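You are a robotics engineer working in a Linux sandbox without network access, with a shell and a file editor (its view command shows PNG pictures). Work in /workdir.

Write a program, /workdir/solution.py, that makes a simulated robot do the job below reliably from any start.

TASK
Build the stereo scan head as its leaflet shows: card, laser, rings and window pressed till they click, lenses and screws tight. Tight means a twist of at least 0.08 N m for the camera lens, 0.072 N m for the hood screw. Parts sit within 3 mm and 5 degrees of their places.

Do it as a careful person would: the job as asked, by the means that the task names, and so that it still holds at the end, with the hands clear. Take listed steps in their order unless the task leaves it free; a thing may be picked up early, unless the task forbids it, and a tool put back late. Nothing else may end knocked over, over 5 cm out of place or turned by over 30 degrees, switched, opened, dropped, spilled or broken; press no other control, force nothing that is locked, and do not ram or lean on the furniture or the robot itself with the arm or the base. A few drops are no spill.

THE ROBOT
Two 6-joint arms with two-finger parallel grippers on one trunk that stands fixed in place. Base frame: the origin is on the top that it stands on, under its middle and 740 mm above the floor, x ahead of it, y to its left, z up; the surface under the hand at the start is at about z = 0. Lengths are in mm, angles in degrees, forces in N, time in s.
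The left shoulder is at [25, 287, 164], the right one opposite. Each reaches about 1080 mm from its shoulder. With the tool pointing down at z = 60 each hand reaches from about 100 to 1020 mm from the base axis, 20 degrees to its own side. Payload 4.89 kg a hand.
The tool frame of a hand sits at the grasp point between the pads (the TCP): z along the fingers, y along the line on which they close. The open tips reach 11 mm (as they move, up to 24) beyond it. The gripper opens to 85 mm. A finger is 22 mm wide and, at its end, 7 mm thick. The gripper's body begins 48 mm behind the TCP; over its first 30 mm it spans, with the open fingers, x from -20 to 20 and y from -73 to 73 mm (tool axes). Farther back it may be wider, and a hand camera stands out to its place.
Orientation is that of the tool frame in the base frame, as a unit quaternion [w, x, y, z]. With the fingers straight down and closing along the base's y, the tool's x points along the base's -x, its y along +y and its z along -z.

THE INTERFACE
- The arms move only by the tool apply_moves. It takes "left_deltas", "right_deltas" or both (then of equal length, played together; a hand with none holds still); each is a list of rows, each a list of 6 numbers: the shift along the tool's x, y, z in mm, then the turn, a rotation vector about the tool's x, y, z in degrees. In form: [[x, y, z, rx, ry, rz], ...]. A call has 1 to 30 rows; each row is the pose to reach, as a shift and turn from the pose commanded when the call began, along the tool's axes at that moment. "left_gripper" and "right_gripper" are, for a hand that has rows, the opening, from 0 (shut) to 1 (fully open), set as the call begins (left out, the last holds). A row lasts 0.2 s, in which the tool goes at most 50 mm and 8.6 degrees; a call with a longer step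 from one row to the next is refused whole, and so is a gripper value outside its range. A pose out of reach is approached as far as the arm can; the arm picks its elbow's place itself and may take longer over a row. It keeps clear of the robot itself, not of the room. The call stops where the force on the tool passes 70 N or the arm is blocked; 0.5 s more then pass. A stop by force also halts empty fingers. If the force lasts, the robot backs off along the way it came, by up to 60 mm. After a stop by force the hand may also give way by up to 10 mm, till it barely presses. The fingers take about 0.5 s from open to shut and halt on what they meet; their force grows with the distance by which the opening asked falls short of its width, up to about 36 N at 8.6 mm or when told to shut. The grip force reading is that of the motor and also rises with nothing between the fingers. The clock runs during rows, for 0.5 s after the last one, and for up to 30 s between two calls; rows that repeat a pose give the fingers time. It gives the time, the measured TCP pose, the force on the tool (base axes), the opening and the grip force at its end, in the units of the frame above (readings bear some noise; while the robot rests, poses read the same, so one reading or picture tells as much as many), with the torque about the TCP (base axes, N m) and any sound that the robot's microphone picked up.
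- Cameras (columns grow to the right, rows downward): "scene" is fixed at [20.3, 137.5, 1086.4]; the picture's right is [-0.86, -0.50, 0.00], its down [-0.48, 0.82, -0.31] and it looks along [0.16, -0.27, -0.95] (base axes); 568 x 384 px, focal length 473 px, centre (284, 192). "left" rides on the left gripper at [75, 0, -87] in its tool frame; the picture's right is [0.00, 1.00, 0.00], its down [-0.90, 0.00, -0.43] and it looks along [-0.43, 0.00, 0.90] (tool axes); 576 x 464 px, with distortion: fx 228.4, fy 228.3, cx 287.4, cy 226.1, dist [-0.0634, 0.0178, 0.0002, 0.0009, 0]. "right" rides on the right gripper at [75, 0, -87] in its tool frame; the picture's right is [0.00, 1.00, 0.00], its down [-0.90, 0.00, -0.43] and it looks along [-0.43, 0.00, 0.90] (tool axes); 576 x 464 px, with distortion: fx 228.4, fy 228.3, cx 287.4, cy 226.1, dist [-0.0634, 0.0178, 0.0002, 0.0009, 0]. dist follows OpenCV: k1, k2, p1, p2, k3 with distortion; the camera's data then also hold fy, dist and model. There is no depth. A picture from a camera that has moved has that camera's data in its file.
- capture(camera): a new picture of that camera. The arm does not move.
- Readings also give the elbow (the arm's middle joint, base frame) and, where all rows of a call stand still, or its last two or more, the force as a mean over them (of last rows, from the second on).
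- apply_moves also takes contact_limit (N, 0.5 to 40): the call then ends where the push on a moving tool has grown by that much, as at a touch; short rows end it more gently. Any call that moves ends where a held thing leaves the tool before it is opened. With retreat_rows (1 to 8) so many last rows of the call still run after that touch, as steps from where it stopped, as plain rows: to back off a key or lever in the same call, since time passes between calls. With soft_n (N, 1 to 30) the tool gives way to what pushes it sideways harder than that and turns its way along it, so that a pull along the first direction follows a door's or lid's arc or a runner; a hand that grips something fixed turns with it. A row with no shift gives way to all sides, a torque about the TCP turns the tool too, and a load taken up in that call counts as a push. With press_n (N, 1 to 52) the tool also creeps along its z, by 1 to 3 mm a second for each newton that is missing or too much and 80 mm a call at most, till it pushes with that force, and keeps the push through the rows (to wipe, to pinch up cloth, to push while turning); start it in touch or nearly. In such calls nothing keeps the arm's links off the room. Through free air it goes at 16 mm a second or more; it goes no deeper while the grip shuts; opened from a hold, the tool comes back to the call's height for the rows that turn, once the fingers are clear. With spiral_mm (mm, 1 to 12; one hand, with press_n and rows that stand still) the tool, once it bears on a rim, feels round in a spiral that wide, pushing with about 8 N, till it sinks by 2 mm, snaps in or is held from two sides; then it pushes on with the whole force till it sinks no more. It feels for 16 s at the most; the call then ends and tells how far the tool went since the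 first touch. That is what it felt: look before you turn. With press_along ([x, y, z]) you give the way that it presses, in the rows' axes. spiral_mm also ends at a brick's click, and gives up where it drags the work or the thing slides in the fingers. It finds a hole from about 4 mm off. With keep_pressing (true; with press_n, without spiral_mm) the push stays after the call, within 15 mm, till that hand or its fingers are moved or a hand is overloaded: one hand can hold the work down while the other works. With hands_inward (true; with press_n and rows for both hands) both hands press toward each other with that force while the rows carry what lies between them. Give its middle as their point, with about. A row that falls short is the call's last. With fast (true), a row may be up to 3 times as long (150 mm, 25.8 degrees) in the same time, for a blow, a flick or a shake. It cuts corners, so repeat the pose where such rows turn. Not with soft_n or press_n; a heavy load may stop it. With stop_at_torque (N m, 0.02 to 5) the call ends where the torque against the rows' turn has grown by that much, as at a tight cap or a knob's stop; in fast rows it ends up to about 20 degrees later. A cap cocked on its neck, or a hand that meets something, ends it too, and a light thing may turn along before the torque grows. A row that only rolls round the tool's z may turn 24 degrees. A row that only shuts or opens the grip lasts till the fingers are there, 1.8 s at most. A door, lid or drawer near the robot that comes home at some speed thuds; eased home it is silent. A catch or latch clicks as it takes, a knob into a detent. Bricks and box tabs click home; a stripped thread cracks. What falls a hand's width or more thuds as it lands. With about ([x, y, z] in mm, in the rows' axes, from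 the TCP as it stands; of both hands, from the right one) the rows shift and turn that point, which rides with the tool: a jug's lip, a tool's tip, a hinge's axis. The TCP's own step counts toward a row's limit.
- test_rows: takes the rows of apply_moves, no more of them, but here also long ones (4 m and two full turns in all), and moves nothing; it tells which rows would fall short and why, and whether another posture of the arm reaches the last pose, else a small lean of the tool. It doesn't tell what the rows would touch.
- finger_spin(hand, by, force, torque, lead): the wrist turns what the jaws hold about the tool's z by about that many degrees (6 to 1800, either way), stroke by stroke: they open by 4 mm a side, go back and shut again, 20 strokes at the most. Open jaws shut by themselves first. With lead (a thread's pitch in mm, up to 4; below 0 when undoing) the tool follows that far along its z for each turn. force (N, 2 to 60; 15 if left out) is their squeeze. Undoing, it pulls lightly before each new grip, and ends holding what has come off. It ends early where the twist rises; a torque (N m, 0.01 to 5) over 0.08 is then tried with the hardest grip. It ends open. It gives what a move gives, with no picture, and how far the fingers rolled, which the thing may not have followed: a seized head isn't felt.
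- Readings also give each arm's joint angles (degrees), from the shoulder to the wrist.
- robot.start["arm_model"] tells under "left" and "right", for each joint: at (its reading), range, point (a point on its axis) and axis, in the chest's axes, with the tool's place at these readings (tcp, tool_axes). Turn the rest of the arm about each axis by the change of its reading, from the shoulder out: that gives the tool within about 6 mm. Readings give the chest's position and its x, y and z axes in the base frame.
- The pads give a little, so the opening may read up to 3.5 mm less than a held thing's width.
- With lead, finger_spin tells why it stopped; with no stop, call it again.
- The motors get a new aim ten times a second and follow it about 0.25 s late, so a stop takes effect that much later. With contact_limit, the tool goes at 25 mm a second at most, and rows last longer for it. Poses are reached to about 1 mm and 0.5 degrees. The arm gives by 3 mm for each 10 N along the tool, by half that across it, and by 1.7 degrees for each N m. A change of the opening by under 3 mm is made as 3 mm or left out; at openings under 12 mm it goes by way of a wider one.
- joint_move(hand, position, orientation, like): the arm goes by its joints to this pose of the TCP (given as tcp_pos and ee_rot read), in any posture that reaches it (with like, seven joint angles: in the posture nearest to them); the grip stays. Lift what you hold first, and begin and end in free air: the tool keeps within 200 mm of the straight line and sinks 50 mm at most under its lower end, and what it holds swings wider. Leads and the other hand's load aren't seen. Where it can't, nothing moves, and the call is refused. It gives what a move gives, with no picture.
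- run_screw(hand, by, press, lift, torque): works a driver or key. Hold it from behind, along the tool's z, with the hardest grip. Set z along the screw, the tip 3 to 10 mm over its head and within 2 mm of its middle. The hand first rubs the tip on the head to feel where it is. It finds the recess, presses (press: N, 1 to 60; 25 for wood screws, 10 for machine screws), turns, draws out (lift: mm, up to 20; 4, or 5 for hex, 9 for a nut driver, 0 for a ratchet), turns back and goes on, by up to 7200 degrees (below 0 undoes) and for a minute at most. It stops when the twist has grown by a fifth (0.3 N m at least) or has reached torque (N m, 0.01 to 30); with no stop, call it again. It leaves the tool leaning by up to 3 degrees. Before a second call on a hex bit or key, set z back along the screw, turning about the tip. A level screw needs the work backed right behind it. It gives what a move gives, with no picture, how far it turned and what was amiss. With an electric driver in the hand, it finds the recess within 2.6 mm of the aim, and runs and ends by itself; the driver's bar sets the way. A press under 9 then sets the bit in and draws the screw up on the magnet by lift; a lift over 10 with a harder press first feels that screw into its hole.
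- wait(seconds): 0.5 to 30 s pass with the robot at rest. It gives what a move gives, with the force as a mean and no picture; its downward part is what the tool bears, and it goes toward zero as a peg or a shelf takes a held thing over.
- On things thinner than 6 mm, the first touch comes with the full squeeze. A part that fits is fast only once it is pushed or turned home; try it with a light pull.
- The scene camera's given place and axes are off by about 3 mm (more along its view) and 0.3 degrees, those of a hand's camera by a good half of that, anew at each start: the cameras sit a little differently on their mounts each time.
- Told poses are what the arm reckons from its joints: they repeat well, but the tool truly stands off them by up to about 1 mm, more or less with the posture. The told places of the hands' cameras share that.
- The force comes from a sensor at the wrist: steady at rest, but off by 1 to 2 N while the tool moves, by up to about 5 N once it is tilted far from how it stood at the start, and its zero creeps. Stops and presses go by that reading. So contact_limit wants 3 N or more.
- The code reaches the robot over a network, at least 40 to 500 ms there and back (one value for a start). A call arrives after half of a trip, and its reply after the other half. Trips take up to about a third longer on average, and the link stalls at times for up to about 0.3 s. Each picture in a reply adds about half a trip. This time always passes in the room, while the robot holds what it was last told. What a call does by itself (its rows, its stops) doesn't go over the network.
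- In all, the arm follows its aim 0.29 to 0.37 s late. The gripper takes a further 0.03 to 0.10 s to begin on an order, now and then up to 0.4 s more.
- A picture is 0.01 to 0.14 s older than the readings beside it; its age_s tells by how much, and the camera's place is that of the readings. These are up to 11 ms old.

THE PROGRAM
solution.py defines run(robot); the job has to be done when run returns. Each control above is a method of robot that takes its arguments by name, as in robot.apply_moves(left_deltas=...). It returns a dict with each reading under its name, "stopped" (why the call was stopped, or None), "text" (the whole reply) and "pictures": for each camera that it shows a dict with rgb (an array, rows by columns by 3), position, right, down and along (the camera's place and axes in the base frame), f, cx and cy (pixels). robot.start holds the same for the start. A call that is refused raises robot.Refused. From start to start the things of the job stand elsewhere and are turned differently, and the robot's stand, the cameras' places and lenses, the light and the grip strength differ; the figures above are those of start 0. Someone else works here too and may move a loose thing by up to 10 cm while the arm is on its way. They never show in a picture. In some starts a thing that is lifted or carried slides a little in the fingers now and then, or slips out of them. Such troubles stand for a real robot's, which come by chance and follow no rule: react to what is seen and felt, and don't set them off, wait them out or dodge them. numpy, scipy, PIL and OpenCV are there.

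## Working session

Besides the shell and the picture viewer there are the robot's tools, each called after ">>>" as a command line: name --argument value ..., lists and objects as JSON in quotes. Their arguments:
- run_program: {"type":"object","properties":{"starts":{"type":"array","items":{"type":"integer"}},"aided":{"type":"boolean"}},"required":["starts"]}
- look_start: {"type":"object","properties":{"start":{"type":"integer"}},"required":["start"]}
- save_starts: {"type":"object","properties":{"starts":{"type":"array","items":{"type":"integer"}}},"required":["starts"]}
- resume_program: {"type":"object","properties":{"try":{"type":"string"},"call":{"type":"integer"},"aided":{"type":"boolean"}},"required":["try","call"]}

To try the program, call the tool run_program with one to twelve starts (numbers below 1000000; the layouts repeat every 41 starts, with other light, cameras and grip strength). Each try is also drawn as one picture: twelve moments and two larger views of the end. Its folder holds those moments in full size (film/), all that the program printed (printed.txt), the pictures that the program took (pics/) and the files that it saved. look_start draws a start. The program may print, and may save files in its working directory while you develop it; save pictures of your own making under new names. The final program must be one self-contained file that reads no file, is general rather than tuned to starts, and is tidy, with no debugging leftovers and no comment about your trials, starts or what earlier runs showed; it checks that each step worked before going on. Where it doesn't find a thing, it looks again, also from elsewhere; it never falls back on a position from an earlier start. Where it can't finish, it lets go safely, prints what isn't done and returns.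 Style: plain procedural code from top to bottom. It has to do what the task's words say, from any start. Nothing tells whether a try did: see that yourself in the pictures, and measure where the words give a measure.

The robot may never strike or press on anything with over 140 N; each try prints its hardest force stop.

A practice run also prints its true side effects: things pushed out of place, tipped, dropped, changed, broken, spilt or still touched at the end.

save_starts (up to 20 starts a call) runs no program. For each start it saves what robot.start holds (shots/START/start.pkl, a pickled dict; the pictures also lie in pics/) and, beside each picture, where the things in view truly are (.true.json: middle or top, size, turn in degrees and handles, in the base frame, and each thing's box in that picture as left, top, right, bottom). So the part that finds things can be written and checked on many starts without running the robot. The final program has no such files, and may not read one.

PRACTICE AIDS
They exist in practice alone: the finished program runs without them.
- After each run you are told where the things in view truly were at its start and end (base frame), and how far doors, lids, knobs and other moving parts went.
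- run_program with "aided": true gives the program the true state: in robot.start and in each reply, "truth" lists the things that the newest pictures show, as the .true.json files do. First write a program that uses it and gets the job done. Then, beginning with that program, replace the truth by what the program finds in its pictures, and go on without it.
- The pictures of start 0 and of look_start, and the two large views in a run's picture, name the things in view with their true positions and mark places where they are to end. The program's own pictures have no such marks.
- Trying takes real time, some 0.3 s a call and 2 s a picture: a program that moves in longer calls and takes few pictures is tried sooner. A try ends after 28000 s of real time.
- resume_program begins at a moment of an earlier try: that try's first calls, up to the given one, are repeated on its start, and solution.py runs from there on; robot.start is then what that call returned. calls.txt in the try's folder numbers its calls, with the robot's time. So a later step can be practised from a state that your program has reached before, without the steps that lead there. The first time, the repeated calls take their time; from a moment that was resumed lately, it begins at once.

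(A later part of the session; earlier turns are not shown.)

```bash
cd /workdir && cat src/c_vision.py src/e_finding.py src/f_clutter.py
```

```text
# ---------------------------------------------------------------- pictures and model fitting

# How the layers of a picture (red, green, blue, coolness) change from the background to each colour.
DARKER, COOLER = (-0.33, -0.34, -0.33, 0), (0, 0, 0, 3.0)
TINTS = {"dark": DARKER, "shade": DARKER, "hole": DARKER, "metal": np.negative(DARKER), "open": np.negative(DARKER),
         "steel": COOLER, "light": COOLER, "slate": COOLER, "grey": (-1.3, -0.34, 0.65, 0), "red": (1.0, -1.0, 0.0, 0), "copper": (0.8, 0, -0.8, 0),
         "blue": (-1.0, 0.0, 1.0, 0), "green": (-0.6, 1.0, -0.4, 0), "yellow": (0.5, 0.5, -1.0, 0)}
mount = {hand: np.eye(4) for hand in HANDS}


def develop(picture, hand, tool, opening):
    """A hand camera's picture, scaled so that the bright bench is neutral and about 1."""
    axes = np.array([picture["right"], picture["down"], picture["along"]], float).T
    shot = {"hand": hand, "tool": tool, "opening": opening, "rgb": picture["rgb"].astype(np.float32),
            "told": frame(picture["position"], Rotation.from_matrix(axes).as_matrix()),
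            "focal": np.array([picture["f"], picture.get("fy", picture["f"])]),
            "centre": np.array([picture["cx"], picture["cy"]]), "dist": np.array(picture.get("dist", np.zeros(5)))}
    ground = np.mgrid[0:560:10, -460:300:10, 0:1].reshape(3, -1).T
    pixels = project(shot, ground[in_view(shot, ground)])
    tones = sample(shot["rgb"], pixels[None])[0] if len(pixels) > 150 else shot["rgb"][:250:4, ::4].reshape(-1, 3)
    white = np.median(tones[tones.sum(1) >= np.percentile(tones.sum(1), 60)], axis=0)
    shot["rgb"] = cv2.GaussianBlur(shot["rgb"] / np.maximum(white, 20), (0, 0), 0.6)
    return shot


def layers(shot):
    """Red, green, blue and coolness; the last is blueness whatever the brightness, so it shows no shadows."""
    if "layers" not in shot:
        rgb = shot["rgb"]
        shot["layers"] = np.dstack([rgb, (rgb[..., 2] - rgb[..., :2].mean(2)) / (rgb.mean(2) + 0.1)])
    return shot["layers"]


def camera(shot):
    return shot["told"] @ mount[shot["hand"]]


def project(shot, points, eye=None):
    """Pixels of base-frame points; those behind the camera or far off its view land outside."""
    local = carry(inverse(camera(shot) if eye is None else eye), points)
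    x, y = np.moveaxis(local[..., :2] / np.maximum(local[..., 2:], 1e-3), -1, 0)
    k1, k2, p1, p2, k3 = shot["dist"]
    square = np.minimum(x * x + y * y, 4.0)
    radial = 1 + square * (k1 + square * (k2 + square * k3))
    bent = np.stack([x * radial + 2 * p1 * x * y + p2 * (square + 2 * x * x),
                     y * radial + p1 * (square + 2 * y * y) + 2 * p2 * x * y], -1)
    return np.clip(bent * shot["focal"] + shot["centre"], -1e4, 1e4)


def sample(image, pixels):
    pixels = pixels.astype(np.float32)
    return cv2.remap(image, pixels[..., 0], pixels[..., 1], cv2.INTER_LINEAR, borderMode=cv2.BORDER_REPLICATE)


def in_view(shot, points, screens=(), border=4):
    """Which points are in the picture and not behind the gripper or one of the screens."""
    pixels = project(shot, points)
    height, width = shot["rgb"].shape[:2]
    seen = (pixels > border).all(1) & (pixels < (width - border, height - border)).all(1)
    eye = camera(shot)[:3, 3]
    for pose, solids in [(shot["tool"], gripper_solids(shot["opening"])), *screens]:
        back = inverse(pose)
        local_eye, local = carry(back, eye), carry(back, points)
        for solid in solids:
            enter, leave = ray_span(solid, local_eye, local, -1.2)
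            seen &= ~((enter < leave) & (leave > 0) & (enter < 1.0))
    return seen


def visible_edges(model, pose, shot, screens=(), spacing=2.0):
    """The model's edge points that this picture should show: points, tangents, normals, colours."""
    eye = carry(inverse(pose), camera(shot)[:3, 3])
    found = []
    for kind, solids in ((outline, model["solids"]), (rim, model.get("marks", ()))):
        for solid in solids:
            if not solid["edged"]:
                continue
            points, tangents, normals = kind(solid, eye, spacing)
            keep = np.ones(len(points), bool)
            for other in model["solids"]:
                if other is not solid and len(points):
                    enter, leave = ray_span(other, eye, points, 0.15 if kind is rim else -0.1)
                    alike = kind is outline and other["colour"] == solid["colour"]
                    keep &= ~((enter < leave) & ((enter < 1) | alike))
            colours = np.tile(TINTS[solid["colour"]], (len(points), 1))
            found.append(np.c_[points, tangents, normals, colours][keep])
    edges = np.vstack(found)
    return edges[in_view(shot, carry(pose, edges[:, :3]), screens)] if len(edges) else edges


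def match_edges(shot, pose, edges, reach):
    """For each edge point, the nearby step in its colour: pixel, direction across, strength."""
    at = project(shot, carry(pose, edges[:, :3]))
    along = unit(project(shot, carry(pose, edges[:, :3] + 0.1 * edges[:, 3:6])) - at)
    across = np.c_[-along[:, 1], along[:, 0]]
    outward = project(shot, carry(pose, edges[:, :3] + 0.1 * edges[:, 6:9])) - at
    across *= np.where((across * outward).sum(1) < 0, -1, 1)[:, None]
    steps = np.arange(-reach - 1.5, reach + 1.51, 0.5)
    line = at[:, None] + steps[:, None] * across[:, None]
    colour = sum(sample(layers(shot), line + side * along[:, None]) for side in (-1, 0, 1)) / 3
    level = (colour * edges[:, None, 9:]).sum(2)
    drop, steps = level[:, :-4] - level[:, 4:], steps[2:-2]
    peak = (drop[:, 1:-1] >= drop[:, :-2]) & (drop[:, 1:-1] >= drop[:, 2:])
    merit = np.where(peak, drop[:, 1:-1], 0) * np.exp(-0.5 * (steps[1:-1] / reach) ** 2)
    best, rows = merit.argmax(1) + 1, np.arange(len(at))
    before, top, after = drop[rows, best - 1], drop[rows, best], drop[rows, best + 1]
    offset = steps[best] + 0.25 * np.clip((after - before) / np.maximum(2 * top - before - after, 1e-6), -1, 1)
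    return at + offset[:, None] * across, across, np.where(merit.max(1) > 0, top, 0), offset


def fit(model, pose, shots, slack, pivot=None, reaches=(6, 4, 2.5, 2), screens=(), calibrate=False):
    """Move pose till the model's edges lie on those in the pictures.

    slack: how far it may be off, in the axes of pivot (three shifts, three turns). With
    calibrate the camera's place on its mount is refined too. Returns the pose, the share
    of edge points that were found in place, and how many were in view.
    """
    pivot = shift(*pose[:3, 3]) if pivot is None else pivot
    local, hand = inverse(pivot) @ pose, shots[0]["hand"]
    slack = np.r_[slack, 0.4, [2.0, 2.0, 2.0, 0.25, 0.25, 0.25] if calibrate else np.zeros(6)]
    free = np.flatnonzero(slack)
    change = np.r_[np.zeros(7), untwist(mount[hand])]
    share = count = 0
    for reach in reaches:
        pose = pivot @ twist(change[:6]) @ local
        matches = []
        for shot in shots:
            edges = visible_edges(model, pose, shot, screens)
            if len(edges):
                matches.append((shot, edges[:, :3], *match_edges(shot, pose, edges, reach)))
        count = sum(len(match[1]) for match in matches)
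        if count < 8:
            return pose, 0.0, count
        strength = np.concatenate([match[4] for match in matches])
        trust = np.clip(strength / 0.12 - 0.15, 0, 1)

        def misfit(values):
            moved, parts = pivot @ twist(values[:6]) @ local, []
            for shot, points, pixels, across, _, _ in matches:
                eye = shot["told"] @ twist(values[7:]) if calibrate else None
                parts.append(((project(shot, carry(moved, points), eye) - pixels) * across).sum(1))
            return np.concatenate(parts) + values[6]

        error = misfit(change)
        slopes = np.array([misfit(change + 0.01 * np.eye(13)[i]) - error for i in free]).T / 0.01
        step = np.zeros(len(free))
        for scale in (reach / 2, reach / 3, reach / 5, reach / 5):
            weight = trust / (1 + ((error + slopes @ step) / scale) ** 2) ** 2
            normal = slopes.T @ (slopes * weight[:, None]) + np.diag(slack[free] ** -2.0)
            step = -np.linalg.solve(normal, slopes.T @ (weight * error) + change[free] / slack[free] ** 2)
        change[free] += step
        share = float(np.mean(trust * (np.abs(error + slopes @ step) < 1.0)))
        if calibrate:
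            mount[hand] = twist(change[7:])
    return pivot @ twist(change[:6]) @ local, share, count


def rays(shot, pixels):
    """Directions (camera axes, z = 1) of these pixels."""
    (fx, fy), (cx, cy) = shot["focal"], shot["centre"]
    matrix = np.array([[fx, 0, cx], [0, fy, cy], [0, 0, 1]])
    flat = cv2.undistortPoints(np.float32(pixels).reshape(-1, 1, 2), matrix, shot["dist"])[:, 0]
    return np.c_[flat, np.ones(len(flat))]


def unhidden(shot):
    """The picture's pixels that neither the hand nor its load covers (1, else 0)."""
    if "unhidden" not in shot:
        height, width = shot["rgb"].shape[:2]
        pixels = np.mgrid[1.5:height:4, 1.5:width:4][::-1].reshape(2, -1).T
        seen = in_view(shot, carry(camera(shot), 400 * rays(shot, pixels)), shot.get("load", ()), border=0)
        seen = cv2.resize(cv2.erode(np.float32(seen.reshape(height // 4, -1)), np.ones((3, 3))), (width, height))
        seen[340:] = 0
        shot["unhidden"] = cv2.copyMakeBorder(seen[2:-2, 2:-2], 2, 2, 2, 2, cv2.BORDER_CONSTANT)
    return shot["unhidden"]


# ---------------------------------------------------------------- finding things by shape and colour

COLOURS = ("red", "copper", "yellow", "blue", "green", "dark", "hole", "grey", "slate", "steel", "metal", "light", "open")


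def ramp(value, low, high):
    return np.clip((value - low) / (high - low), 0, 1)


def colours_of(shot):
    """How well each pixel fits each of COLOURS (0 to 1)."""
    if "colours" not in shot:
        red, green, blue = np.moveaxis(shot["rgb"], -1, 0)
        light, top = (red + green + blue) / 3, np.maximum(np.maximum(red, green), blue) + 0.08
        warm, sallow, cool = (red - green) / top, (green - blue) / top, (blue - red) / top
        hues = [ramp(warm, 0.25, 0.4) * ramp(sallow, 0.18, 0.08), ramp(warm, 0.14, 0.24) * ramp(sallow, 0.06, 0.15),
                ramp(sallow, 0.2, 0.35) * ramp(warm, 0.32, 0.2) * ramp(cool, -0.15, -0.3), ramp(cool, 0.33, 0.48),
                ramp(warm, -0.12, -0.27) * ramp(sallow, 0.02, 0.13)]
        plain = 1 - np.maximum.reduce(hues)
        coolness = np.ascontiguousarray(layers(shot)[..., 3])
        around = cv2.blur(cv2.morphologyEx(cv2.blur(coolness, (3, 3)), cv2.MORPH_OPEN, np.ones((21, 21))), (9, 9))
        steel = ramp(coolness - np.maximum(around, -0.04), 0.025, 0.09) * ramp(light, 0.15, 0.3)
        tones = [ramp(light, 0.45, 0.3) * plain, ramp(light, 0.65, 0.4),
                 ramp(light, 0.1, 0.2) * ramp(light, 0.9, 0.78) * ramp(cool, -0.01, 0.06) * plain,
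                 ramp(coolness, 0.05, 0.11) * ramp(light, 0.2, 0.3) * plain,
                 steel * plain, ramp(light, 0.25, 0.45) * plain, ramp(light, 0.55, 0.72) * plain,
                 ramp(light, 0.25, 0.45) * np.maximum(ramp(cool, 0.08, 0.03), ramp(light, 0.8, 0.9)) * (1 - hues[1])]
        shot["colours"] = np.stack(hues + tones)
    return shot["colours"]


def swatches(model):
    """Points on and round a thing that tell it in a picture: place, normal, colour and group.

    The groups below zero form a halo just outside the body, where the bench should show.
    """
    if "swatches" not in model:
        solids = model["solids"]
        low = np.min([solid["middle"] - solid["half"] for solid in solids], 0) - 6
        high = np.max([solid["middle"] + solid["half"] for solid in solids], 0) + 6
        cloud = np.random.default_rng(0).uniform(low, high, (60000, 3))

        def depth(points):
            return np.min([distance_to(solid, points) for solid in solids], 0)

        cloud = cloud[(np.abs(depth(cloud) - 3) < 3) & (cloud[:, 2] > model.get("sunk", -9))]
        normals = unit(np.stack([depth(cloud + 0.01 * axis) - depth(cloud) for axis in np.eye(3)], 1))
        skin = cloud - depth(cloud)[:, None] * normals
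        group = np.argmin([distance_to(solid, cloud) for solid in solids], 0)
        names = np.array([str(solid["colour"]) for solid in solids], "U8")[group]
        names[(np.abs(normals[:, 2]) > 0.01) & (np.abs(normals[:, 2]) < 0.99)] = "None"
        for index, mark in enumerate(model.get("marks", ())):
            inside = distance_to(dict(mark, half=mark["half"] + (0, 0, 99)), skin)
            level = (normals[:, 2] > 0.9) & (np.abs(skin[:, 2] - mark["middle"][2] - mark["half"][2]) < 0.5)
            names[level & (inside < 1)] = "None"
            well = level & (inside < -0.4 * mark["half"][0])
            names[well], group[well] = mark["colour"], len(solids) + index
        rows = []
        for index in np.unique(group):
            mine = np.flatnonzero((group == index) & np.isin(names, COLOURS))[:60 if index < len(solids) else 12]
            rows.append(np.c_[skin[mine] - 0.8 * normals[mine], normals[mine],
                              [COLOURS.index(name) for name in names[mine]], [index] * len(mine)])
        if model["body"]:
            sides = np.c_[normals, -normals].argmax(1)
            for side in range(6):
                mine = np.flatnonzero(sides == side)[:24]
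                rows.append(np.c_[skin[mine] + 3.5 * normals[mine], normals[mine],
                                  [COLOURS.index(model["body"])] * len(mine), [-1 - side] * len(mine)])
        model["swatches"] = np.vstack(rows)
    return model["swatches"]


def likeness(model, poses, shots, strictness=2.0):
    """How well the pictures show the thing in each of these poses (0 to 1).

    The higher the strictness, the more a single patch of the wrong colour counts.
    """
    marks, poses = swatches(model), np.asarray(poses)
    colour, group = marks[:, 6].astype(int), marks[:, 7].astype(int)
    members, halo = (group[:, None] == np.unique(group)).astype(float), group < 0
    points = marks[:, :3] @ np.swapaxes(poses[:, :3, :3], 1, 2) + poses[:, None, :3, 3]
    normals = marks[:, 3:6] @ np.swapaxes(poses[:, :3, :3], 1, 2)
    found, seen = 0.0, 0.0
    for shot in shots:
        facing = (unit(camera(shot)[:3, 3] - points) * normals).sum(-1)
        pixels = project(shot, points)
        weight = np.where(halo, ramp(np.abs(facing), 0.45, 0.25), ramp(facing, 0.15, 0.6))
        weight *= sample(unhidden(shot), pixels)
        fits = np.empty(weight.shape)
        for index in np.unique(colour):
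            fits[:, colour == index] = sample(colours_of(shot)[index], pixels[:, colour == index])
        if halo.any():
            fits[:, halo] = (1 - fits[:, halo]) * (0.5 + 0.5 * sample(colours_of(shot)[-1], pixels[:, halo]))
        found += (weight * fits) @ members
        seen += weight @ members
    say = np.minimum(seen / (3 * len(shots)), 1)
    badness = (say * (0.1 + 0.9 * found / (seen + 1e-6)) ** -strictness).sum(1) / (say.sum(1) + 1e-6)
    return ramp(say.sum(1), 0.5, 2) / (badness + 1e-6) ** (1 / strictness)


def best_shots(shots, point, count=4, aslant=0.0):
    """The pictures of one hand that show this point nearest, from about that far (mm) off its plumb line."""
    merit = []
    for shot in shots:
        way = camera(shot)[:3, 3] - point
        seen = sample(unhidden(shot), project(shot, np.array([[point]])))[0, 0]
        merit.append(seen / np.hypot(1.5 * (np.hypot(*way[:2]) - aslant), way[2]))
    hand = shots[int(np.argmax(merit))]["hand"]
    ranked = [i for i in np.argsort(merit)[::-1] if merit[i] > 0.62 * max(merit) > 0]
    return [shots[i] for i in ranked if shots[i]["hand"] == hand][:count]


def blobs(shots, colour, height, radius, zone):
    """Middles of the blobs of that colour and size in the zone (x0, x1, y0, y1), the clearest first."""
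    step = 1.0 if radius < 8 else 2.0
    grid = np.mgrid[zone[0]:zone[1]:step, zone[2]:zone[3]:step, height:height + 0.5][..., 0].transpose(1, 2, 0)
    found, seen = 0.0, 1e-4
    for shot in shots:
        pixels = project(shot, grid)
        weight = sample(unhidden(shot), pixels) * unit(camera(shot)[:3, 3] - grid)[..., 2] ** 6
        found, seen = found + weight * sample(colours_of(shot)[COLOURS.index(colour)], pixels), seen + weight
    plan_view = np.float32(found / seen)
    inner, outer = (cv2.GaussianBlur(plan_view, (0, 0), share * radius / step) for share in (0.7, 1.5))
    peaks = (inner - outer == cv2.dilate(inner - outer, np.ones((int(2 * radius / step) + 1,) * 2))) & (inner - outer > 0.04)
    return grid[peaks][np.argsort((outer - inner)[peaks])]


def at_rest(places, rest):
    """Poses of a thing that lies in this way at these places (x, y, yaw)."""
    cosine, sine = np.cos(np.radians(places[:, 2])), np.sin(np.radians(places[:, 2]))
    ground = np.tile(np.eye(4), (len(places), 1, 1))
    ground[:, 0, 0], ground[:, 0, 1], ground[:, 1, 0], ground[:, 1, 1] = cosine, -sine, sine, cosine
    ground[:, :2, 3] = places[:, :2]
    return ground @ rest


def climb(model, rest, place, shots, steps, turning):
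    """The pose near place (x, y, yaw) in which the thing is most like its pictures."""
    swing = np.degrees(1 / max(np.abs(swatches(model)[:, :3] - middle_of(model)).max(), 10))
    moves = np.array(list(itertools.product((0, -1, 1), (0, -1, 1), (0, -swing, swing) if turning else (0,))))
    for step in steps:
        for _ in range(5):
            scores = likeness(model, at_rest(place + step * moves, rest), shots, 0.3)
            place = place + step * moves[scores.argmax()]
            if scores.argmax() == 0:
                break
    return at_rest(place[None], rest)[0], scores.max()


def judge(model, pose, shots, screens=(), reaches=(6, 4, 2.5, 2)):
    """Refine the pose of a thing at rest by its edges, and score how well it fits (0 to 1)."""
    centre = carry(pose, middle_of(model))
    turning = model.get("period") != 0 or abs(pose[2, 2]) < 0.9
    refined, share, count = fit(model, pose, shots, (3, 3, 0, 0, 0, 6 * turning), shift(*centre), reaches, screens)
    alike = likeness(model, [refined], shots)[0]
    return {"pose": refined, "alike": alike, "share": share, "score": np.sqrt(alike * share)}


def sightings(kind, shots, zone, rests, others=()):
    """Where the pictures seem to show a thing of this kind, apart from the others; the best first."""
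    model, found = MODELS[kind], []
    colour, height, radius, *span = model["key"]
    spots = [spot for spot in blobs(shots, colour, height, radius, zone) if not covered(spot[None], others)][:20]
    seeds = [(spot, None) for spot in spots]
    if span:
        seeds = [((a + b) / 2, heading(a - b)) for a, b in itertools.permutations(spots, 2)
                 if abs(np.linalg.norm(a - b) - span[0]) < 12]
    spread = np.linspace(-1, 1, 3 if span or radius < 30 else 7) * max(radius / 2.5, 3)
    for (spot, bearing), rest in itertools.product(seeds, rests):
        views = best_shots(shots, spot, *model.get("views", (3,)))
        period = model.get("period", 360) if abs(rest[2, 2]) > 0.9 else 360
        yaws = [bearing] if span else np.arange(0, max(period, 1), 18 if radius < 30 else 10)
        places = np.array(list(itertools.product(spot[0] + spread, spot[1] + spread, yaws)))
        scores = likeness(model, at_rest(places, rest), views, 0.3).reshape(-1, len(yaws)) if views else np.zeros((1, 1))
        by_yaw = scores.max(0)
        peaks = np.flatnonzero((by_yaw >= np.maximum(np.roll(by_yaw, 1), np.roll(by_yaw, -1))) & (by_yaw > 0.3))
        for index in peaks[np.argsort(-by_yaw[peaks])][:4]:
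            start = places[scores[:, index].argmax() * len(yaws) + index]
            pose, alike = climb(model, rest, start, views, (3.0, 1.0), period > 0)
            if alike > 0.5:
                found.append(dict(judge(model, pose, views, screens_of(others)), kind=kind, state="loose"))
    return sorted(found, key=lambda sighting: -sighting["score"])


def screens_of(others):
    return [(pose_of(thing), MODELS[thing["kind"]]["solids"]) for thing in others]


def covered(points, others):
    """Whether one of the points lies within the outline of one of these things, seen from above."""
    column = np.vstack([points * (1, 1, 0) + height * UP for height in (4, 9, 15, 25)])
    return any(distance_to(solid, carry(inverse(pose), column)).min() < 2.5
               for pose, solids in screens_of(others) for solid in solids)


def ribbing(pose, shot):
    """How strongly the top of the heat sink is striped along its x, and along its y."""
    grid = np.mgrid[-10:10:0.4, -10:10:0.4, 34:35][..., 0].transpose(1, 2, 0)
    face = sample(shot["rgb"], project(shot, carry(pose, grid))).sum(2)
    return [np.abs(np.diff(face.mean(axis))).mean() for axis in (0, 1)]


# ---------------------------------------------------------------- everything else on the bench

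CELL, CORNER, CELLS = 6.0, np.array([-150.0, -960.0, 0.0]), (180, 320, 70)


def depth_points(first, second):
    """Points on textured surfaces above the bench, from two pictures taken side by side."""
    baseline = camera(second)[:3, 3] - camera(first)[:3, 3]
    if baseline @ camera(first)[:3, 0] < 0:
        return depth_points(second, first)
    right = unit(baseline)
    down = unit(np.cross(camera(first)[:3, 2], right))
    rows, columns = np.mgrid[-235:125, -390:310]
    ways = np.stack([columns / 228, rows / 228, np.ones(rows.shape)], -1) @ [right, down, np.cross(right, down)]
    views, usable = [], []
    for shot in (first, second):
        pixels = project(shot, camera(shot)[:3, 3] + 100 * ways)
        views.append(np.uint8(np.clip(200 * sample(shot["rgb"], pixels), 0, 255)))
        usable.append(cv2.erode(sample(unhidden(shot), pixels), np.ones((7, 7))) > 0.5)
    matcher = cv2.StereoSGBM_create(0, 80, 5, 500, 2400, 1, 31, 12, 60, 1)
    disparity = matcher.compute(*views) / 16
    partner = np.take_along_axis(usable[1], np.clip(columns + 390 - disparity.astype(int), 0, 699), 1)
    texture = np.abs(cv2.Sobel(views[0], cv2.CV_32F, 1, 0)).max(2) > 40
    good = usable[0] & partner & texture & (disparity > 14)
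    points = camera(first)[:3, 3] + ways[good] * (228 * np.linalg.norm(baseline) / disparity[good, None])
    points = points[points[:, 2] > 13]
    for centres, radii in first["arms"]:
        for centre, radius in zip(centres[0], radii):
            points = points[np.linalg.norm(points - centre, axis=1) > radius + 25]
    return points


def map_clutter():
    """Turn the points that belong to no known thing into a field of distances."""
    points = bench["points"]
    for pose, solids in screens_of(standing()) + [(np.eye(4), TRUNK)]:
        for solid in solids:
            points = points[distance_to(solid, carry(inverse(pose), points)) > 14]
    bench["points"] = points
    counts = np.histogramdd((points - CORNER) / CELL, [np.arange(size + 1) for size in CELLS])[0]
    firm = (counts > 0) & (ndimage.uniform_filter(counts, 3) * 27 > 24)
    filled = np.logical_or.accumulate(firm[..., ::-1], 2)[..., ::-1]
    bench["clutter"] = ndimage.distance_transform_edt(~filled, CELL) - CELL / 2


def clutter_distance(points):
    cells = np.moveaxis((points - CORNER) / CELL - 0.5, -1, 0)
    return ndimage.map_coordinates(bench["clutter"], cells, order=1, mode="constant", cval=200)
```

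```bash
cd /workdir && cat dev/lib.py dev/ed.py dev/sm dev/lg dev/hv.py dev/sim.py; ls runs; ls runs/025*
```

```text
import glob,pickle,json,sys,os,time
for _f in sorted(glob.glob('/workdir/src/*.py')): exec(compile(open(_f).read(),_f,'exec'))
np.set_printoptions(precision=2, suppress=True, linewidth=170)
def grid(ims,n,path='/workdir/v/a.png'):
    h=max(i.shape[0] for i in ims); w=max(i.shape[1] for i in ims)
    ims=[cv2.copyMakeBorder(i,0,h-i.shape[0],0,w-i.shape[1],cv2.BORDER_CONSTANT) for i in ims]
    while len(ims)%n: ims.append(np.zeros_like(ims[0]))
    cv2.imwrite(path,np.vstack([np.hstack(ims[i:i+n]) for i in range(0,len(ims),n)])[...,::-1])
def u8(shot): return np.clip(shot['rgb']*225,0,255).astype(np.uint8)
def overlay(shot,items,s=3,half=None,at=None,screens=()):
    pts=[]
    for model,pose in items:
        e=visible_edges(model,pose,shot,screens)
        if len(e): pts.append(project(shot,carry(pose,e[:,:3])))
    im=u8(shot); H,W=im.shape[:2]
    al=np.vstack(pts) if pts else np.array([[W/2,H/2]])
    if at is not None: al=project(shot,np.atleast_2d(at))
    if half is None: lo=np.maximum(al.min(0)-12,0).astype(int); hi=np.minimum(al.max(0)+12,(W,H)).astype(int)
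    else:
        c=np.clip((al.min(0)+al.max(0))/2,half,np.array((W,H))-half); lo=(c-half).astype(int); hi=lo+2*np.array(half)
    im=cv2.resize(im[lo[1]:hi[1],lo[0]:hi[0]],None,fx=s,fy=s,interpolation=cv2.INTER_CUBIC)
    for k,P in enumerate(pts):
        for p in P: cv2.circle(im,tuple((((p-lo+0.5)*s-0.5)*16).astype(int)),16,[(255,0,255),(0,255,0),(0,255,255)][k%3],-1,cv2.LINE_AA,4)
    return im
def rect(shot,T,xr,yr,s,tick=10):
    xs=np.arange(xr[0],xr[1],1/s); ys=np.arange(yr[1],yr[0],-1/s)
    X=np.stack(np.broadcast_arrays(xs[None,:],ys[:,None],0.),-1)
    uv=project(shot,carry(T,X)).astype(np.float32)
    im=cv2.remap(u8(shot),uv[...,0],uv[...,1],cv2.INTER_CUBIC)
    if tick:
        for x in range(-600,600,tick):
            for y in range(-600,600,tick):
                if xr[0]<=x<xr[1] and yr[0]<y<=yr[1]: cv2.circle(im,(int((x-xr[0])*s),int((yr[1]-y)*s)),3 if (x%50==0 and y%50==0) else 1,(255,0,255),-1)
    return im
def oldshots(run):
    return [dict(develop(s['pic'],s['hand'],frame(*s['pose']),85),tag=s['tag']) for s in pickle.load(open(f'/workdir/runs/{run}/shots.pkl','rb'))]
def lsh(run,n=None):
    run=f'/workdir/runs/{run}' if os.path.isdir(f'/workdir/runs/{run}') else sorted(glob.glob(f'/workdir/runs/{run}*'))[-1]
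    out=[]
    for f in sorted(glob.glob(run+'/sh/*.pkl')):
        if n is not None and int(f[-8:-4]) not in n: continue
        s=pickle.load(open(f,'rb')); s['rgb']=s['rgb'].astype(np.float32); out.append(s)
    return out
def groups(model,pose,shots):
    marks=swatches(model); colour,group=marks[:,6].astype(int),marks[:,7].astype(int); halo=group<0
    P=carry(pose,marks[:,:3]); N=marks[:,3:6]@pose[:3,:3].T; F=np.zeros(len(P)); W=np.zeros(len(P))
    for s in shots:
        facing=(unit(camera(s)[:3,3]-P)*N).sum(-1); px=project(s,P)[None]
        w=np.where(halo,ramp(np.abs(facing),0.45,0.25),ramp(facing,0.15,0.6))*sample(unhidden(s),px)[0]
        f=np.array([sample(colours_of(s)[c],px[:,i:i+1])[0,0] for i,c in enumerate(colour)])
        f[halo]=(1-f[halo])*(0.5+0.5*sample(colours_of(s)[-1],px[:,halo])[0]); F+=w*f; W+=w
    return ' '.join(f"{g}:{COLOURS[colour[group==g][0]]}{F[group==g].sum()/W[group==g].sum():.2f}/{W[group==g].sum()/len(shots):.0f}" for g in np.unique(group) if W[group==g].sum()>0.5)
import sys
def ed(name,*pairs):
    p='/workdir/src/'+name; s=open(p).read()
    for a,b in zip(pairs[::2],pairs[1::2]):
        assert s.count(a)==1,(name,s.count(a),a); s=s.replace(a,b)
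    open(p,'w').write(s)
def defn(name,fn,text):
    """replace (or delete) a top-level function"""
    import re
    p='/workdir/src/'+name; s=open(p).read()
    m=re.search(r'^def '+fn+r'\(.*?(?=^\S|\Z)',s,re.S|re.M)
    m=re.search(r'^def '+fn+r'\(.*\n(?:(?:[ \t].*)?\n)*',s,re.M); assert m,fn
    tail=s[m.end():]
    open(p,'w').write(s[:m.start()]+(text.strip('\n')+'\n'+('\n\n' if tail else '') if text.strip() else '')+tail)
#!/bin/bash
# short summary of a run: notes only.  usage: sm RUN [exclude-regex] [width]
d=$(ls -d /workdir/runs/$1* | tail -1)
grep -E "^(  >|  TRUE|=====|.*STOP:[^s])" $d/log.txt | grep -Ev "> found|finger_spin|${2:-zzzz}" | sed 's/left_mean force[^|]*| right_mean force: \[[^]]*\]//; s/apply_moves //; s/_deltas//; s/  */ /g; s/ off in tool axes//' | cut -c1-${3:-150}
#!/bin/bash
d=$(ls -d /workdir/runs/$1* | tail -1)
sed 's/left_mean force[^|]*| right_mean force: \[[^]]*\]//; s/apply_moves //; s/_deltas//; s/: the force on the tool changed by as much as was asked; the commanded.*/ TOUCH/; s/STOP:stopped in row.*//' $d/log.txt | cut -c1-${2:-240}
exec(open('/workdir/dev/lib.py').read())
def restore(s):
    mount.update(s['mount']); things[:]=[dict(t) for t in s['things']]
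    F=fitted()
    if F: add_to_head(F[-1],F[-1]['seat'])
def true_head(s):
    t=[u for u in s['truth'] if u['name'] in('scan head chassis',)]
    return t and (t[0]['centre'][:2],t[0]['yaw'])
if __name__=='__main__':
    ims=[]
    for s in lsh(sys.argv[1]):
        if s['by']=='line_up' and (len(sys.argv)<3 or str(s['n']) in sys.argv[2].split(',')):
            restore(s); pose,share,count=fit(MODELS['head'],head_pose(),[s],(3,3,0,0,0,2),reaches=(7,4,2.5,2),screens=s['load'])
            print(s['n'],round(share,2),count,pose[:2,3],round(heading(pose[:3,0]),1),true_head(s))
            ims.append(overlay(s,[(MODELS['head'],pose)],s=2,half=(150,170),screens=s['load']))
    grid(ims[:6],3)
"""offline feasibility of the plans on the known layouts (truth)"""
exec(open('/workdir/dev/lib.py').read())
src=open('/workdir/dev/dbg.py').read()
exec(src[src.index('NAMES='):src.index('STD=')]); exec(src[src.index('def truth_of'):src.index('def save_state')])
SEATS=[('card',shift(0,SLOT_Y,6)),('sink',shift(*SINK_AT,6)),('laser',shift(*LASER_AT,6)),*[('module',shift(s*68,0,6)) for s in(1,-1)],('hood',shift(z=6)),*[('screw',shift(s*104,0,27.2)) for s in(1,-1)],*[('lens',shift(s*68,0,37.5)) for s in(1,-1)],*[('ring',shift(s*68,0,49.3)) for s in(1,-1)],('window',shift(*LASER_AT,49.3))]
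def put(h,q): 
    T=place_arm(h,q)[0][0]; x,y,z,w=Rotation.from_matrix(T[:3,:3]).as_quat(); now.update({h+'_tcp_pos':T[:3,3],h+'_ee_rot':[w,x,y,z],h+'_joint angles':np.insert(q,2,0),h+'_width':40})
def setup(start):
    things.clear(); held.update(left=None,right=None)
    for h in HANDS: put(h,PARKS[0])
    for t in truth_of(start):
        k=NAMES.get(t['name']); x,y,z=t['centre']
        if t['name']=='scan head leaflet': bench['fixtures']=[wedge(x,y,t['yaw'])]
        if not k: continue
        if k=='driver': P=shift(x,y,15)@turn(z=t['yaw'])@turn(y=-87)@shift(z=-95)
        elif t['tilt']>45:
            L={'laser':42,'lens':41,'screw':26}[k]; P=shift(x,y,z)@turn(z=t['yaw']+(0 if k=='laser' else 180))@turn(y=t['tilt'])@shift(z=-L/2)
        else: P=shift(x,y,t['foot_top_z'][0])@turn(z=t['yaw']+(90 if k=='sink' else 0))
        things.append(dict(kind=k,state='loose',pose=P))
    C=[t for t in things if t['kind']=='card']
    if C and not any(t['kind']=='holder' for t in things): things.append(dict(kind='holder',state='loose',pose=C[0]['pose']@shift(0,-22,-4)))
    bench['clutter']=np.full(CELLS,200.0)
if __name__=='__main__':
  for start in map(int,sys.argv[1].split(',')):
    setup(start); t0=time.time(); out=[]
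    C=[t for t in things if t['kind']=='chassis'][0]; add_to_head(C,shift())
    for kind,seat in SEATS:
        L=[t for t in things if t['kind']==kind and t['state']=='loose']
        ab=''.join(h[0] for h in HANDS if can_fit(h,kind,seat))
        if not L: out.append(f'{kind[:3]}:?{ab}'); add_to_head(t:=dict(kind=kind),seat) if things.append(t:=dict(kind=kind,state='loose',pose=shift())) else None; t.update(state='x'); add_to_head(t,seat); continue
        t=L[0]; W=ways_to_take(t,seat)
        if not W: tag='NONE'
        else:
            w=W[0]; h=w['hand']; lean=angle_between(w['pose'][:3,2],-UP)
            tag=h[0]+(f'/{lean:.0f}' if lean>5 else '')+('n' if w['opening']-w['width']<10 else '')
            if not w['direct']:
                t.update(grasp=grasp_of(t,w['pose']),width=w['width'],state='held'); held[h]=t; put(h,solve_arm(h,w['pose']@shift(z=-50)))
                m=meeting(h,seat); tag+='>'+(f"{(m[0]@t['grasp'])[2,3]:.0f}" if m else 'MOVE'); held[h]=None
        out.append(f'{kind[:3]}:{tag}'+('' if ab=='lr' else f'[{ab}]')); add_to_head(t,seat)
    print(start,C['pose'][:2,3],f'{time.time()-t0:.0f}s',*out)
002_start0
003_start8
004_start8
005_start8
006_start8
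007_start8
008_start8
009_start8
010_start8
011_start1
011_start11
011_start13
011_start14
011_start16
011_start4
012_start8
013_start8
014_start8
015_start8
016_start8
017_start8
018_start8
019_start8
020_start8
021_start10
021_start13
021_start14
021_start16
021_start19
021_start2
021_start5
021_start7
022_start8
023_start8
024_start8
025_start8
calls.txt
film
film.png
log.txt
pics
printed.txt
sh
solution.py
state_0.pkl
state_1.pkl
state_10.pkl
state_11.pkl
state_12.pkl
state_2.pkl
state_3.pkl
state_4.pkl
state_5.pkl
state_6.pkl
state_7.pkl
state_8.pkl
state_9.pkl
state_stock.pkl
```

View /workdir/start0/pics/000_scene.png

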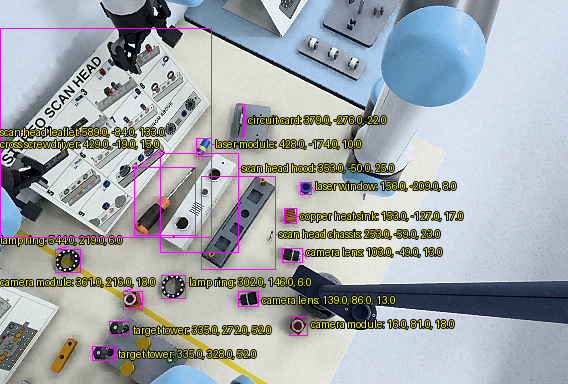

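```bash
cd /workdir && dev/lg 025 200 > /tmp/l.txt; grep -n "=====\|STATE" /tmp/l.txt | head -40; awk '/===== 0/,/===== 1 /' /tmp/l.txt | head -60
```

```text
96:STATE stock call 76
97:===== 0 card 76
370:STATE 0 call 217
371:===== 1 sink 217
418:STATE 1 call 245
419:===== 2 laser 245
923:STATE 2 call 510
924:===== 3 module 510
974:STATE 3 call 539
975:===== 4 module 539
1116:STATE 4 call 614
1117:===== 5 hood 614
1284:STATE 5 call 704
1285:===== 6 screw 704
1432:STATE 6 call 826
1433:===== 7 screw 826
1609:STATE 7 call 970
1610:===== 8 lens 970
1696:STATE 8 call 1035
1697:===== 9 lens 1035
1784:STATE 9 call 1101
1785:===== 10 ring 1101
1818:STATE 10 call 1121
1819:===== 11 ring 1121
1853:STATE 11 call 1142
1854:===== 12 window 1142
1892:STATE 12 call 1166
===== 0 card 76
  > way card right 56.72 True 21.6 0.0
#77 141.4 {'right': 1, 'right_gripper': 0.25411764705882356} r:[291.4, -85.9, 94.8] F[0.5, 0.8, 0.2] w22.0  
#78 144.7 {'right': 12} r:[434.4, -304.0, 95.3] F[-0.2, 0.4, -0.1] w22.0  
#79 snap right by approach
  > close holder [0.94 0.87 0.94 0.88 0.93 0.86] 0.92 [ 1.05 -0.4   0.    0.    0.   -0.02]
  > close card [0.25 0.77 0.   0.12] 0.94 [-1.04  0.4   0.    0.    0.   -0.02]
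#80 146.3 {'right': 1} r:[434.3, -302.8, 87.5] F[0.3, 0.1, 0.5] w22.0  
#81 148.6 {'right': 5, 'contact_limit': 5} r:[434.7, -303.1, 50.6] F[0.5, 0.4, 0.9] w22.0  
#82 150.3 {'right': 4, 'contact_limit': 3} r:[434.6, -302.9, 45.3] F[-0.1, 0.4, 1.1] w22.0  
  > short -0.13
#83 151.5 {'right': 1, 'right_gripper': 0.0} r:[434.8, -302.9, 45.4] F[0.9, 0.4, 0.9] w5.6  
#84 153.3 {'right': 5} r:[434.5, -303.1, 95.3] F[0.3, 0.6, -1.0] w5.6  
#85 snap right by fetch
  TRUE held card off in tool axes [ 1.   1.5 -0.4] tilt 0 believed 0.1
  > grasp card [0.77 0.73 0.65 0.59 0.71 0.7  0.79] 56 [ 0.07  0.23  0.25  0.09 -9.89  0.6 ]
  > SLID
#86 156.7 {'right': 10} r:[336.3, -96.5, 93.3] F[-0.3, 0.5, -0.4] w5.6  
#87 snap right by line_up
  TRUE held card off in tool axes [ 0.8  2.3 -0.4] tilt 0 believed 0.3
  > grasp card [0.31 0.24 0.27 0.23 0.27 0.41 0.28] 56 [ 0.05  0.1   0.04 -0.09  9.8   0.28]
  > head 0.97 1 356 [-0.12  0.1   0.    0.    0.   -0.06]
#88 158.4 {'right': 2} r:[336.2, -96.8, 69.1] F[0.0, 0.5, 0.6] w5.6  
#89 160.0 {'right': 4, 'contact_limit': 4} r:[336.5, -96.7, 58.5] F[0.4, 0.4, 0.4] w5.6  
#90 162.2 {'right': 10, 'contact_limit': 3.5} r:[336.8, -95.8, 54.8] F[0.4, 0.1, -0.3] w5.6 stopped in row 7 (right hand) TOUCH
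  > probe [0. 0.] [-0.58 -0.34  7.4 ]
#91 164.2 {'right': 9, 'contact_limit': 3.5} r:[336.0, -95.9, 55.3] F[0.6, 0.5, 0.9] w5.6 stopped in row 6 (right hand) TOUCH
  > probe [-0.7  0. ] [-0.46  0.46  7.9 ]
#92 166.4 {'right': 9, 'contact_limit': 3.5} r:[336.9, -96.9, 52.4] F[1.0, 1.1, -1.4] w5.6 stopped in row 8 (right hand) TOUCH
  > probe [0.7 0. ] [ 0.52 -0.46  5.  ]
#93 168.5 {'right': 8, 'contact_limit': 3.5} r:[336.6, -96.8, 52.4] F[1.2, 0.3, -1.0] w5.6 stopped in row 7 (right hand) TOUCH
  > probe [ 0.   -0.65] [ 0.42 -0.16  5.  ]
#94 170.3 {'right': 8, 'contact_limit': 3.5} r:[335.8, -95.5, 55.5] F[0.7, 0.4, 0.4] w5.6 stopped in row 5 (right hand) TOUCH
  > probe [0.   0.65] [-0.86  0.67  8.1 ]
#95 172.2 {'right': 9, 'contact_limit': 3.5} r:[336.6, -95.7, 55.2] F[-0.4, 0.5, 0.9] w5.6 stopped in row 6 (right hand) TOUCH
  > probe [-0.7  -0.65] [-0.68 -0.13  7.8 ]
#96 174.2 {'right': 9, 'contact_limit': 3.5} r:[336.6, -95.7, 55.0] F[0.0, 0.7, -0.7] w5.6 stopped in row 6 (right hand) TOUCH
  > probe [-0.7   0.65] [-0.68 -0.13  7.6 ]
#97 176.2 {'right': 9, 'contact_limit': 3.5} r:[337.0, -97.8, 55.6] F[0.4, 0.6, 1.0] w5.6 stopped in row 6 (right hand) TOUCH
  > probe [ 0.7  -0.65] [ 1.41 -0.58  8.2 ]
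#98 178.2 {'right': 10, 'contact_limit': 3.5} r:[335.9, -96.9, 55.7] F[0.0, 0.6, 0.5] w5.6 stopped in row 6 (right hand) TOUCH
  > probe [0.7  0.65] [0.54 0.54 8.3 ]
#99 180.2 {'right': 10, 'contact_limit': 3.5} r:[336.3, -94.9, 54.8] F[-0.1, -0.2, -0.3] w5.6 stopped in row 7 (right hand) TOUCH
  > probe [-1.4  0. ] [-1.47  0.18  7.4 ]
#100 182.2 {'right': 9, 'contact_limit': 3.5} r:[335.8, -97.7, 55.3] F[0.6, 0.7, 0.8] w5.6 stopped in row 6 (right hand) TOUCH
  > probe [1.4 0. ] [1.34 0.62 7.9 ]
#101 184.1 {'right': 9, 'contact_limit': 3.5} r:[337.5, -95.0, 55.4] F[0.5, 0.9, -0.1] w5.6 stopped in row 6 (right hand) TOUCH
  > probe [-1.4  -0.65] [-1.4  -1.02  8.  ]
#102 186.3 {'right': 9, 'contact_limit': 3.5} r:[336.5, -95.0, 52.3] F[0.9, 0.6, -2.0] w5.6 stopped in row 7 (right hand) TOUCH
  > probe [-1.4   0.65] [-1.37 -0.02  4.9 ]
#103 188.0 {'right': 8, 'contact_limit': 3.5} r:[336.1, -97.8, 54.9] F[0.3, 0.7, 0.3] w5.6 stopped in row 5 (right hand) TOUCH
  > probe [ 1.4  -0.65] [1.44 0.32 7.5 ]
#104 190.2 {'right': 9, 'contact_limit': 3.5} r:[336.0, -97.0, 55.4] F[0.5, 0.6, 0.5] w5.6 stopped in row 6 (right hand) TOUCH
  > probe [1.4  0.65] [0.64 0.44 8.  ]
#105 192.2 {'right': 9, 'contact_limit': 3.5} r:[338.0, -97.5, 55.6] F[-0.1, 0.3, 0.8] w5.6 stopped in row 7 (right hand) TOUCH
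  > probe [ 0.  -1.3] [ 1.09 -1.58  8.2 ]
#106 194.2 {'right': 10, 'contact_limit': 3.5} r:[335.7, -96.1, 55.4] F[0.8, -0.5, 0.7] w5.6 stopped in row 7 (right hand) TOUCH
  > probe [0.  1.3] [-0.25  0.76  8.  ]
#107 196.2 {'right': 9, 'contact_limit': 3.5} r:[336.8, -95.2, 54.9] F[0.1, 0.0, 0.7] w5.6 stopped in row 6 (right hand) TOUCH
  > probe [-0.7 -1.3] [-1.18 -0.32  7.5 ]
```

```bash
cd /workdir && awk '/===== 1 /,/===== 4 /' /tmp/l.txt | grep -v "^#.*apply_moves {'[a-z]*': [0-9]*}" | grep -E "probe|head|press|top|=====|TRUE" | cut -c1-130 | head -90
```

```text
===== 1 sink 217
  TRUE held sink off in tool axes [0.3 0.2 0.1] tilt 0 believed 0.3
  TRUE held sink off in tool axes [-0.1  0.5  0.4] tilt 1 believed 0.4
  > head 1.05 1 419 [0.25 0.36 0.   0.   0.   0.22]
#236 445.6 {'left': 10, 'contact_limit': 3.5} l:[309.1, -80.9, 52.4] F[-0.1, -0.5, -0.9] w24.8 stopped in row 7 (left hand) TOUCH
  > probe [0. 0.] [-0.03  0.    6.7 ]
#237 447.6 {'left': 9, 'contact_limit': 3.5} l:[309.9, -81.1, 52.9] F[-1.0, 0.4, -0.4] w24.8 stopped in row 6 (left hand) TOUCH
  > probe [-0.7  0. ] [-0.83 -0.18  7.2 ]
#238 450.2 {'left': 9, 'contact_limit': 3.5} l:[308.8, -80.5, 45.8] F[-0.5, -0.4, 0.6] w24.8 stopped in row 9 (left hand) TOUCH
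  > probe [0.7 0. ] [0.28 0.39 0.1 ]
#243 458.9 {'left': 13, 'contact_limit': 3} l:[308.6, -80.4, 63.7] F[-0.4, -0.6, -0.1] w0.0 stopped in row 12 (left hand) TOUCH
  > top -0.72
  > head 1.0 1 431 [-0.04 -0.31  0.    0.    0.    0.11]
===== 2 laser 245
  TRUE held laser off in tool axes [ 0.3 -0.1  0.6] tilt 90 believed 90.0
  TRUE held laser off in tool axes [ 0.8 -0.4 -0.6] tilt 45 believed 45.1
  TRUE held laser off in tool axes [ 1.  -0.4 -0.5] tilt 45 believed 45.1
  TRUE held laser off in tool axes [-0.1 -0.2 -0.6] tilt 0 believed 0.4
  > head 0.72 7 441 [-0.63 -0.39  0.    0.    0.   -0.23]
#272 514.5 {'right': 10, 'contact_limit': 3.5} r:[312.2, -121.8, 65.3] F[0.4, 1.5, 0.2] w20.0 stopped in row 8 (right hand) TOUCH
  > probe [0. 0.] [ 0.18 -0.53  5.96]
#273 516.5 {'right': 8, 'contact_limit': 3.5} r:[311.4, -122.0, 65.7] F[1.0, 1.1, -0.4] w20.0 stopped in row 7 (right hand) TOUCH
  > probe [-0.7  0. ] [-0.61 -0.31  6.36]
#274 518.5 {'right': 9, 'contact_limit': 3.5} r:[311.5, -122.4, 66.1] F[-0.2, 2.2, -0.9] w20.0 stopped in row 6 (right hand) TOUCH
  > probe [0.7 0. ] [-0.5   0.09  6.76]
#275 520.3 {'right': 9, 'contact_limit': 3.5} r:[312.4, -121.7, 66.2] F[-0.3, 1.3, -0.9] w20.0 stopped in row 6 (right hand) TOUCH
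  > probe [ 0.   -0.65] [ 0.38 -0.64  6.86]
#276 522.3 {'right': 9, 'contact_limit': 3.5} r:[312.2, -122.2, 66.5] F[0.2, 1.8, -0.5] w20.0 stopped in row 6 (right hand) TOUCH
  > probe [0.   0.65] [ 0.2  -0.13  7.16]
#277 524.2 {'right': 9, 'contact_limit': 3.5} r:[312.0, -123.6, 66.5] F[0.2, 1.5, -0.6] w20.0 stopped in row 6 (right hand) TOUCH
  > probe [-0.7  -0.65] [0.04 1.27 7.16]
#278 526.2 {'right': 9, 'contact_limit': 3.5} r:[310.6, -122.4, 66.5] F[1.1, 2.1, 0.3] w20.0 stopped in row 6 (right hand) TOUCH
  > probe [-0.7   0.65] [-1.4   0.12  7.16]
#279 528.3 {'right': 9, 'contact_limit': 3.5} r:[313.1, -121.2, 65.6] F[0.7, 1.3, -0.2] w20.0 stopped in row 7 (right hand) TOUCH
  > probe [ 0.7  -0.65] [ 1.07 -1.16  6.26]
#280 530.5 {'right': 9, 'contact_limit': 3.5} r:[312.7, -122.8, 64.4] F[0.5, 1.1, 0.4] w20.0 stopped in row 8 (right hand) TOUCH
  > probe [0.7  0.65] [0.72 0.45 5.06]
#281 532.6 {'right': 8, 'contact_limit': 3.5} r:[310.0, -123.1, 64.8] F[0.4, 1.4, 0.0] w20.0 stopped in row 7 (right hand) TOUCH
  > probe [-1.4  0. ] [-1.97  0.84  5.46]
#282 534.3 {'right': 8, 'contact_limit': 3.5} r:[313.6, -121.6, 66.5] F[-0.5, 1.6, 0.4] w20.0 stopped in row 5 (right hand) TOUCH
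  > probe [1.4 0. ] [ 1.58 -0.78  7.16]
#283 536.3 {'right': 9, 'contact_limit': 3.5} r:[310.7, -121.0, 66.4] F[0.4, 1.4, -0.6] w20.0 stopped in row 6 (right hand) TOUCH
  > probe [-1.4  -0.65] [-1.34 -1.28  7.06]
#284 538.5 {'right': 9, 'contact_limit': 3.5} r:[310.6, -123.3, 65.3] F[0.1, 2.4, -0.7] w20.0 stopped in row 7 (right hand) TOUCH
  > probe [-1.4   0.65] [-1.37  1.02  5.96]
#285 540.3 {'right': 8, 'contact_limit': 3.5} r:[313.0, -122.6, 66.3] F[0.5, 1.0, -0.7] w20.0 stopped in row 5 (right hand) TOUCH
  > probe [ 1.4  -0.65] [1.01 0.24 6.96]
#286 542.3 {'right': 9, 'contact_limit': 3.5} r:[314.2, -122.7, 66.6] F[0.4, 1.1, -0.2] w20.0 stopped in row 7 (right hand) TOUCH
  > probe [1.4  0.65] [2.21 0.3  7.26]
#287 544.3 {'right': 9, 'contact_limit': 3.5} r:[312.0, -120.9, 66.5] F[1.0, 1.5, 0.5] w20.0 stopped in row 6 (right hand) TOUCH
  > probe [ 0.  -1.3] [-0.04 -1.43  7.16]
#288 546.5 {'right': 9, 'contact_limit': 3.5} r:[311.4, -123.4, 65.4] F[0.0, 1.4, 0.0] w20.0 stopped in row 7 (right hand) TOUCH
  > probe [0.  1.3] [-0.56  1.09  6.06]
#289 548.3 {'right': 9, 'contact_limit': 3.5} r:[311.9, -121.4, 66.6] F[0.3, 1.4, -0.8] w20.0 stopped in row 6 (right hand) TOUCH
  > probe [-0.7 -1.3] [-0.13 -0.92  7.26]
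#290 550.5 {'right': 9, 'contact_limit': 3.5} r:[310.9, -123.2, 65.2] F[0.3, 1.7, 0.3] w20.0 stopped in row 7 (right hand) TOUCH
  > probe [-0.7  1.3] [-1.07  0.91  5.86]
#291 552.3 {'right': 8, 'contact_limit': 3.5} r:[312.4, -121.1, 66.4] F[0.5, 1.0, 0.0] w20.0 stopped in row 5 (right hand) TOUCH
  > probe [ 0.7 -1.3] [ 0.36 -1.24  7.06]
#292 554.3 {'right': 9, 'contact_limit': 3.5} r:[313.4, -123.5, 66.6] F[0.1, 1.1, 0.4] w20.0 stopped in row 7 (right hand) TOUCH
  > probe [0.7 1.3] [1.44 1.13 7.26]
#293 556.2 {'right': 9, 'contact_limit': 3.5} r:[309.4, -123.0, 66.7] F[0.3, 2.0, -0.5] w20.0 stopped in row 6 (right hand) TOUCH
  > probe [-2.1  0. ] [-2.58  0.76  7.36]
#294 558.2 {'right': 9, 'contact_limit': 3.5} r:[314.1, -121.8, 66.6] F[-0.2, 1.4, -0.2] w20.0 stopped in row 6 (right hand) TOUCH
  > probe [2.1 0. ] [ 2.08 -0.59  7.26]
#295 560.2 {'right': 9, 'contact_limit': 3.5} r:[310.1, -122.3, 66.6] F[0.6, 1.4, -0.3] w20.0 stopped in row 6 (right hand) TOUCH
  > probe [-2.1  -0.65] [-1.9   0.03  7.26]
#296 562.1 {'right': 9, 'contact_limit': 3.5} r:[310.5, -122.4, 66.1] F[1.5, 1.3, -0.6] w20.0 stopped in row 6 (right hand) TOUCH
  > probe [-2.1   0.65] [-1.5   0.12  6.76]
#297 564.1 {'right': 9, 'contact_limit': 3.5} r:[313.1, -121.6, 66.3] F[0.5, 1.8, -0.3] w20.0 stopped in row 6 (right hand) TOUCH
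  > probe [ 2.1  -0.65] [ 1.08 -0.76  6.96]
#298 566.1 {'right': 9, 'contact_limit': 3.5} r:[314.1, -123.3, 66.4] F[0.4, 1.4, 0.0] w20.0 stopped in row 6 (right hand) TOUCH
  > probe [2.1  0.65] [2.13 0.91 7.06]
  TRUE held laser off in tool axes [ 2.1  0.3 -1. ] tilt 1 believed 0.1
  > head 0.97 1 410 [ 0.09  0.34  0.    0.    0.   -0.07]
#305 581.0 {'right': 10, 'contact_limit': 3.5} r:[311.2, -121.9, 66.3] F[0.1, 1.2, 0.2] w20.0 stopped in row 8 (right hand) TOUCH
  > probe [0. 0.] [-0.91  0.49  6.96]
#306 583.0 {'right': 9, 'contact_limit': 3.5} r:[309.9, -122.8, 66.1] F[0.7, 1.8, -0.6] w20.0 stopped in row 6 (right hand) TOUCH
  > probe [-0.7  0. ] [ 0.36 -0.46  6.76]
#307 585.0 {'right': 9, 'contact_limit': 3.5} r:[310.1, -122.7, 66.1] F[0.7, 1.5, -0.2] w20.0 stopped in row 7 (right hand) TOUCH
  > probe [0.7 0. ] [ 0.16 -0.35  6.76]
#308 587.0 {'right': 9, 'contact_limit': 3.5} r:[310.4, -122.6, 66.0] F[0.3, 1.2, -0.2] w20.0 stopped in row 6 (right hand) TOUCH
  > probe [ 0.   -0.65] [-0.13 -0.24  6.66]
#309 589.0 {'right': 9, 'contact_limit': 3.5} r:[310.9, -122.6, 66.2] F[0.6, 1.1, -0.5] w20.0 stopped in row 7 (right hand) TOUCH
  > probe [0.   0.65] [-0.63 -0.22  6.86]
#310 591.0 {'right': 9, 'contact_limit': 3.5} r:[309.7, -122.1, 66.0] F[0.0, 2.4, 0.0] w20.0 stopped in row 7 (right hand) TOUCH
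  > probe [-0.7  -0.65] [0.58 0.24 6.66]
#311 593.0 {'right': 9, 'contact_limit': 3.5} r:[311.6, -122.2, 66.1] F[-0.1, 1.7, -0.3] w20.0 stopped in row 7 (right hand) TOUCH
  > probe [-0.7   0.65] [-1.32  0.2   6.76]
#312 595.0 {'right': 9, 'contact_limit': 3.5} r:[309.7, -122.7, 66.1] F[1.1, 1.3, -0.2] w20.0 stopped in row 6 (right hand) TOUCH
```

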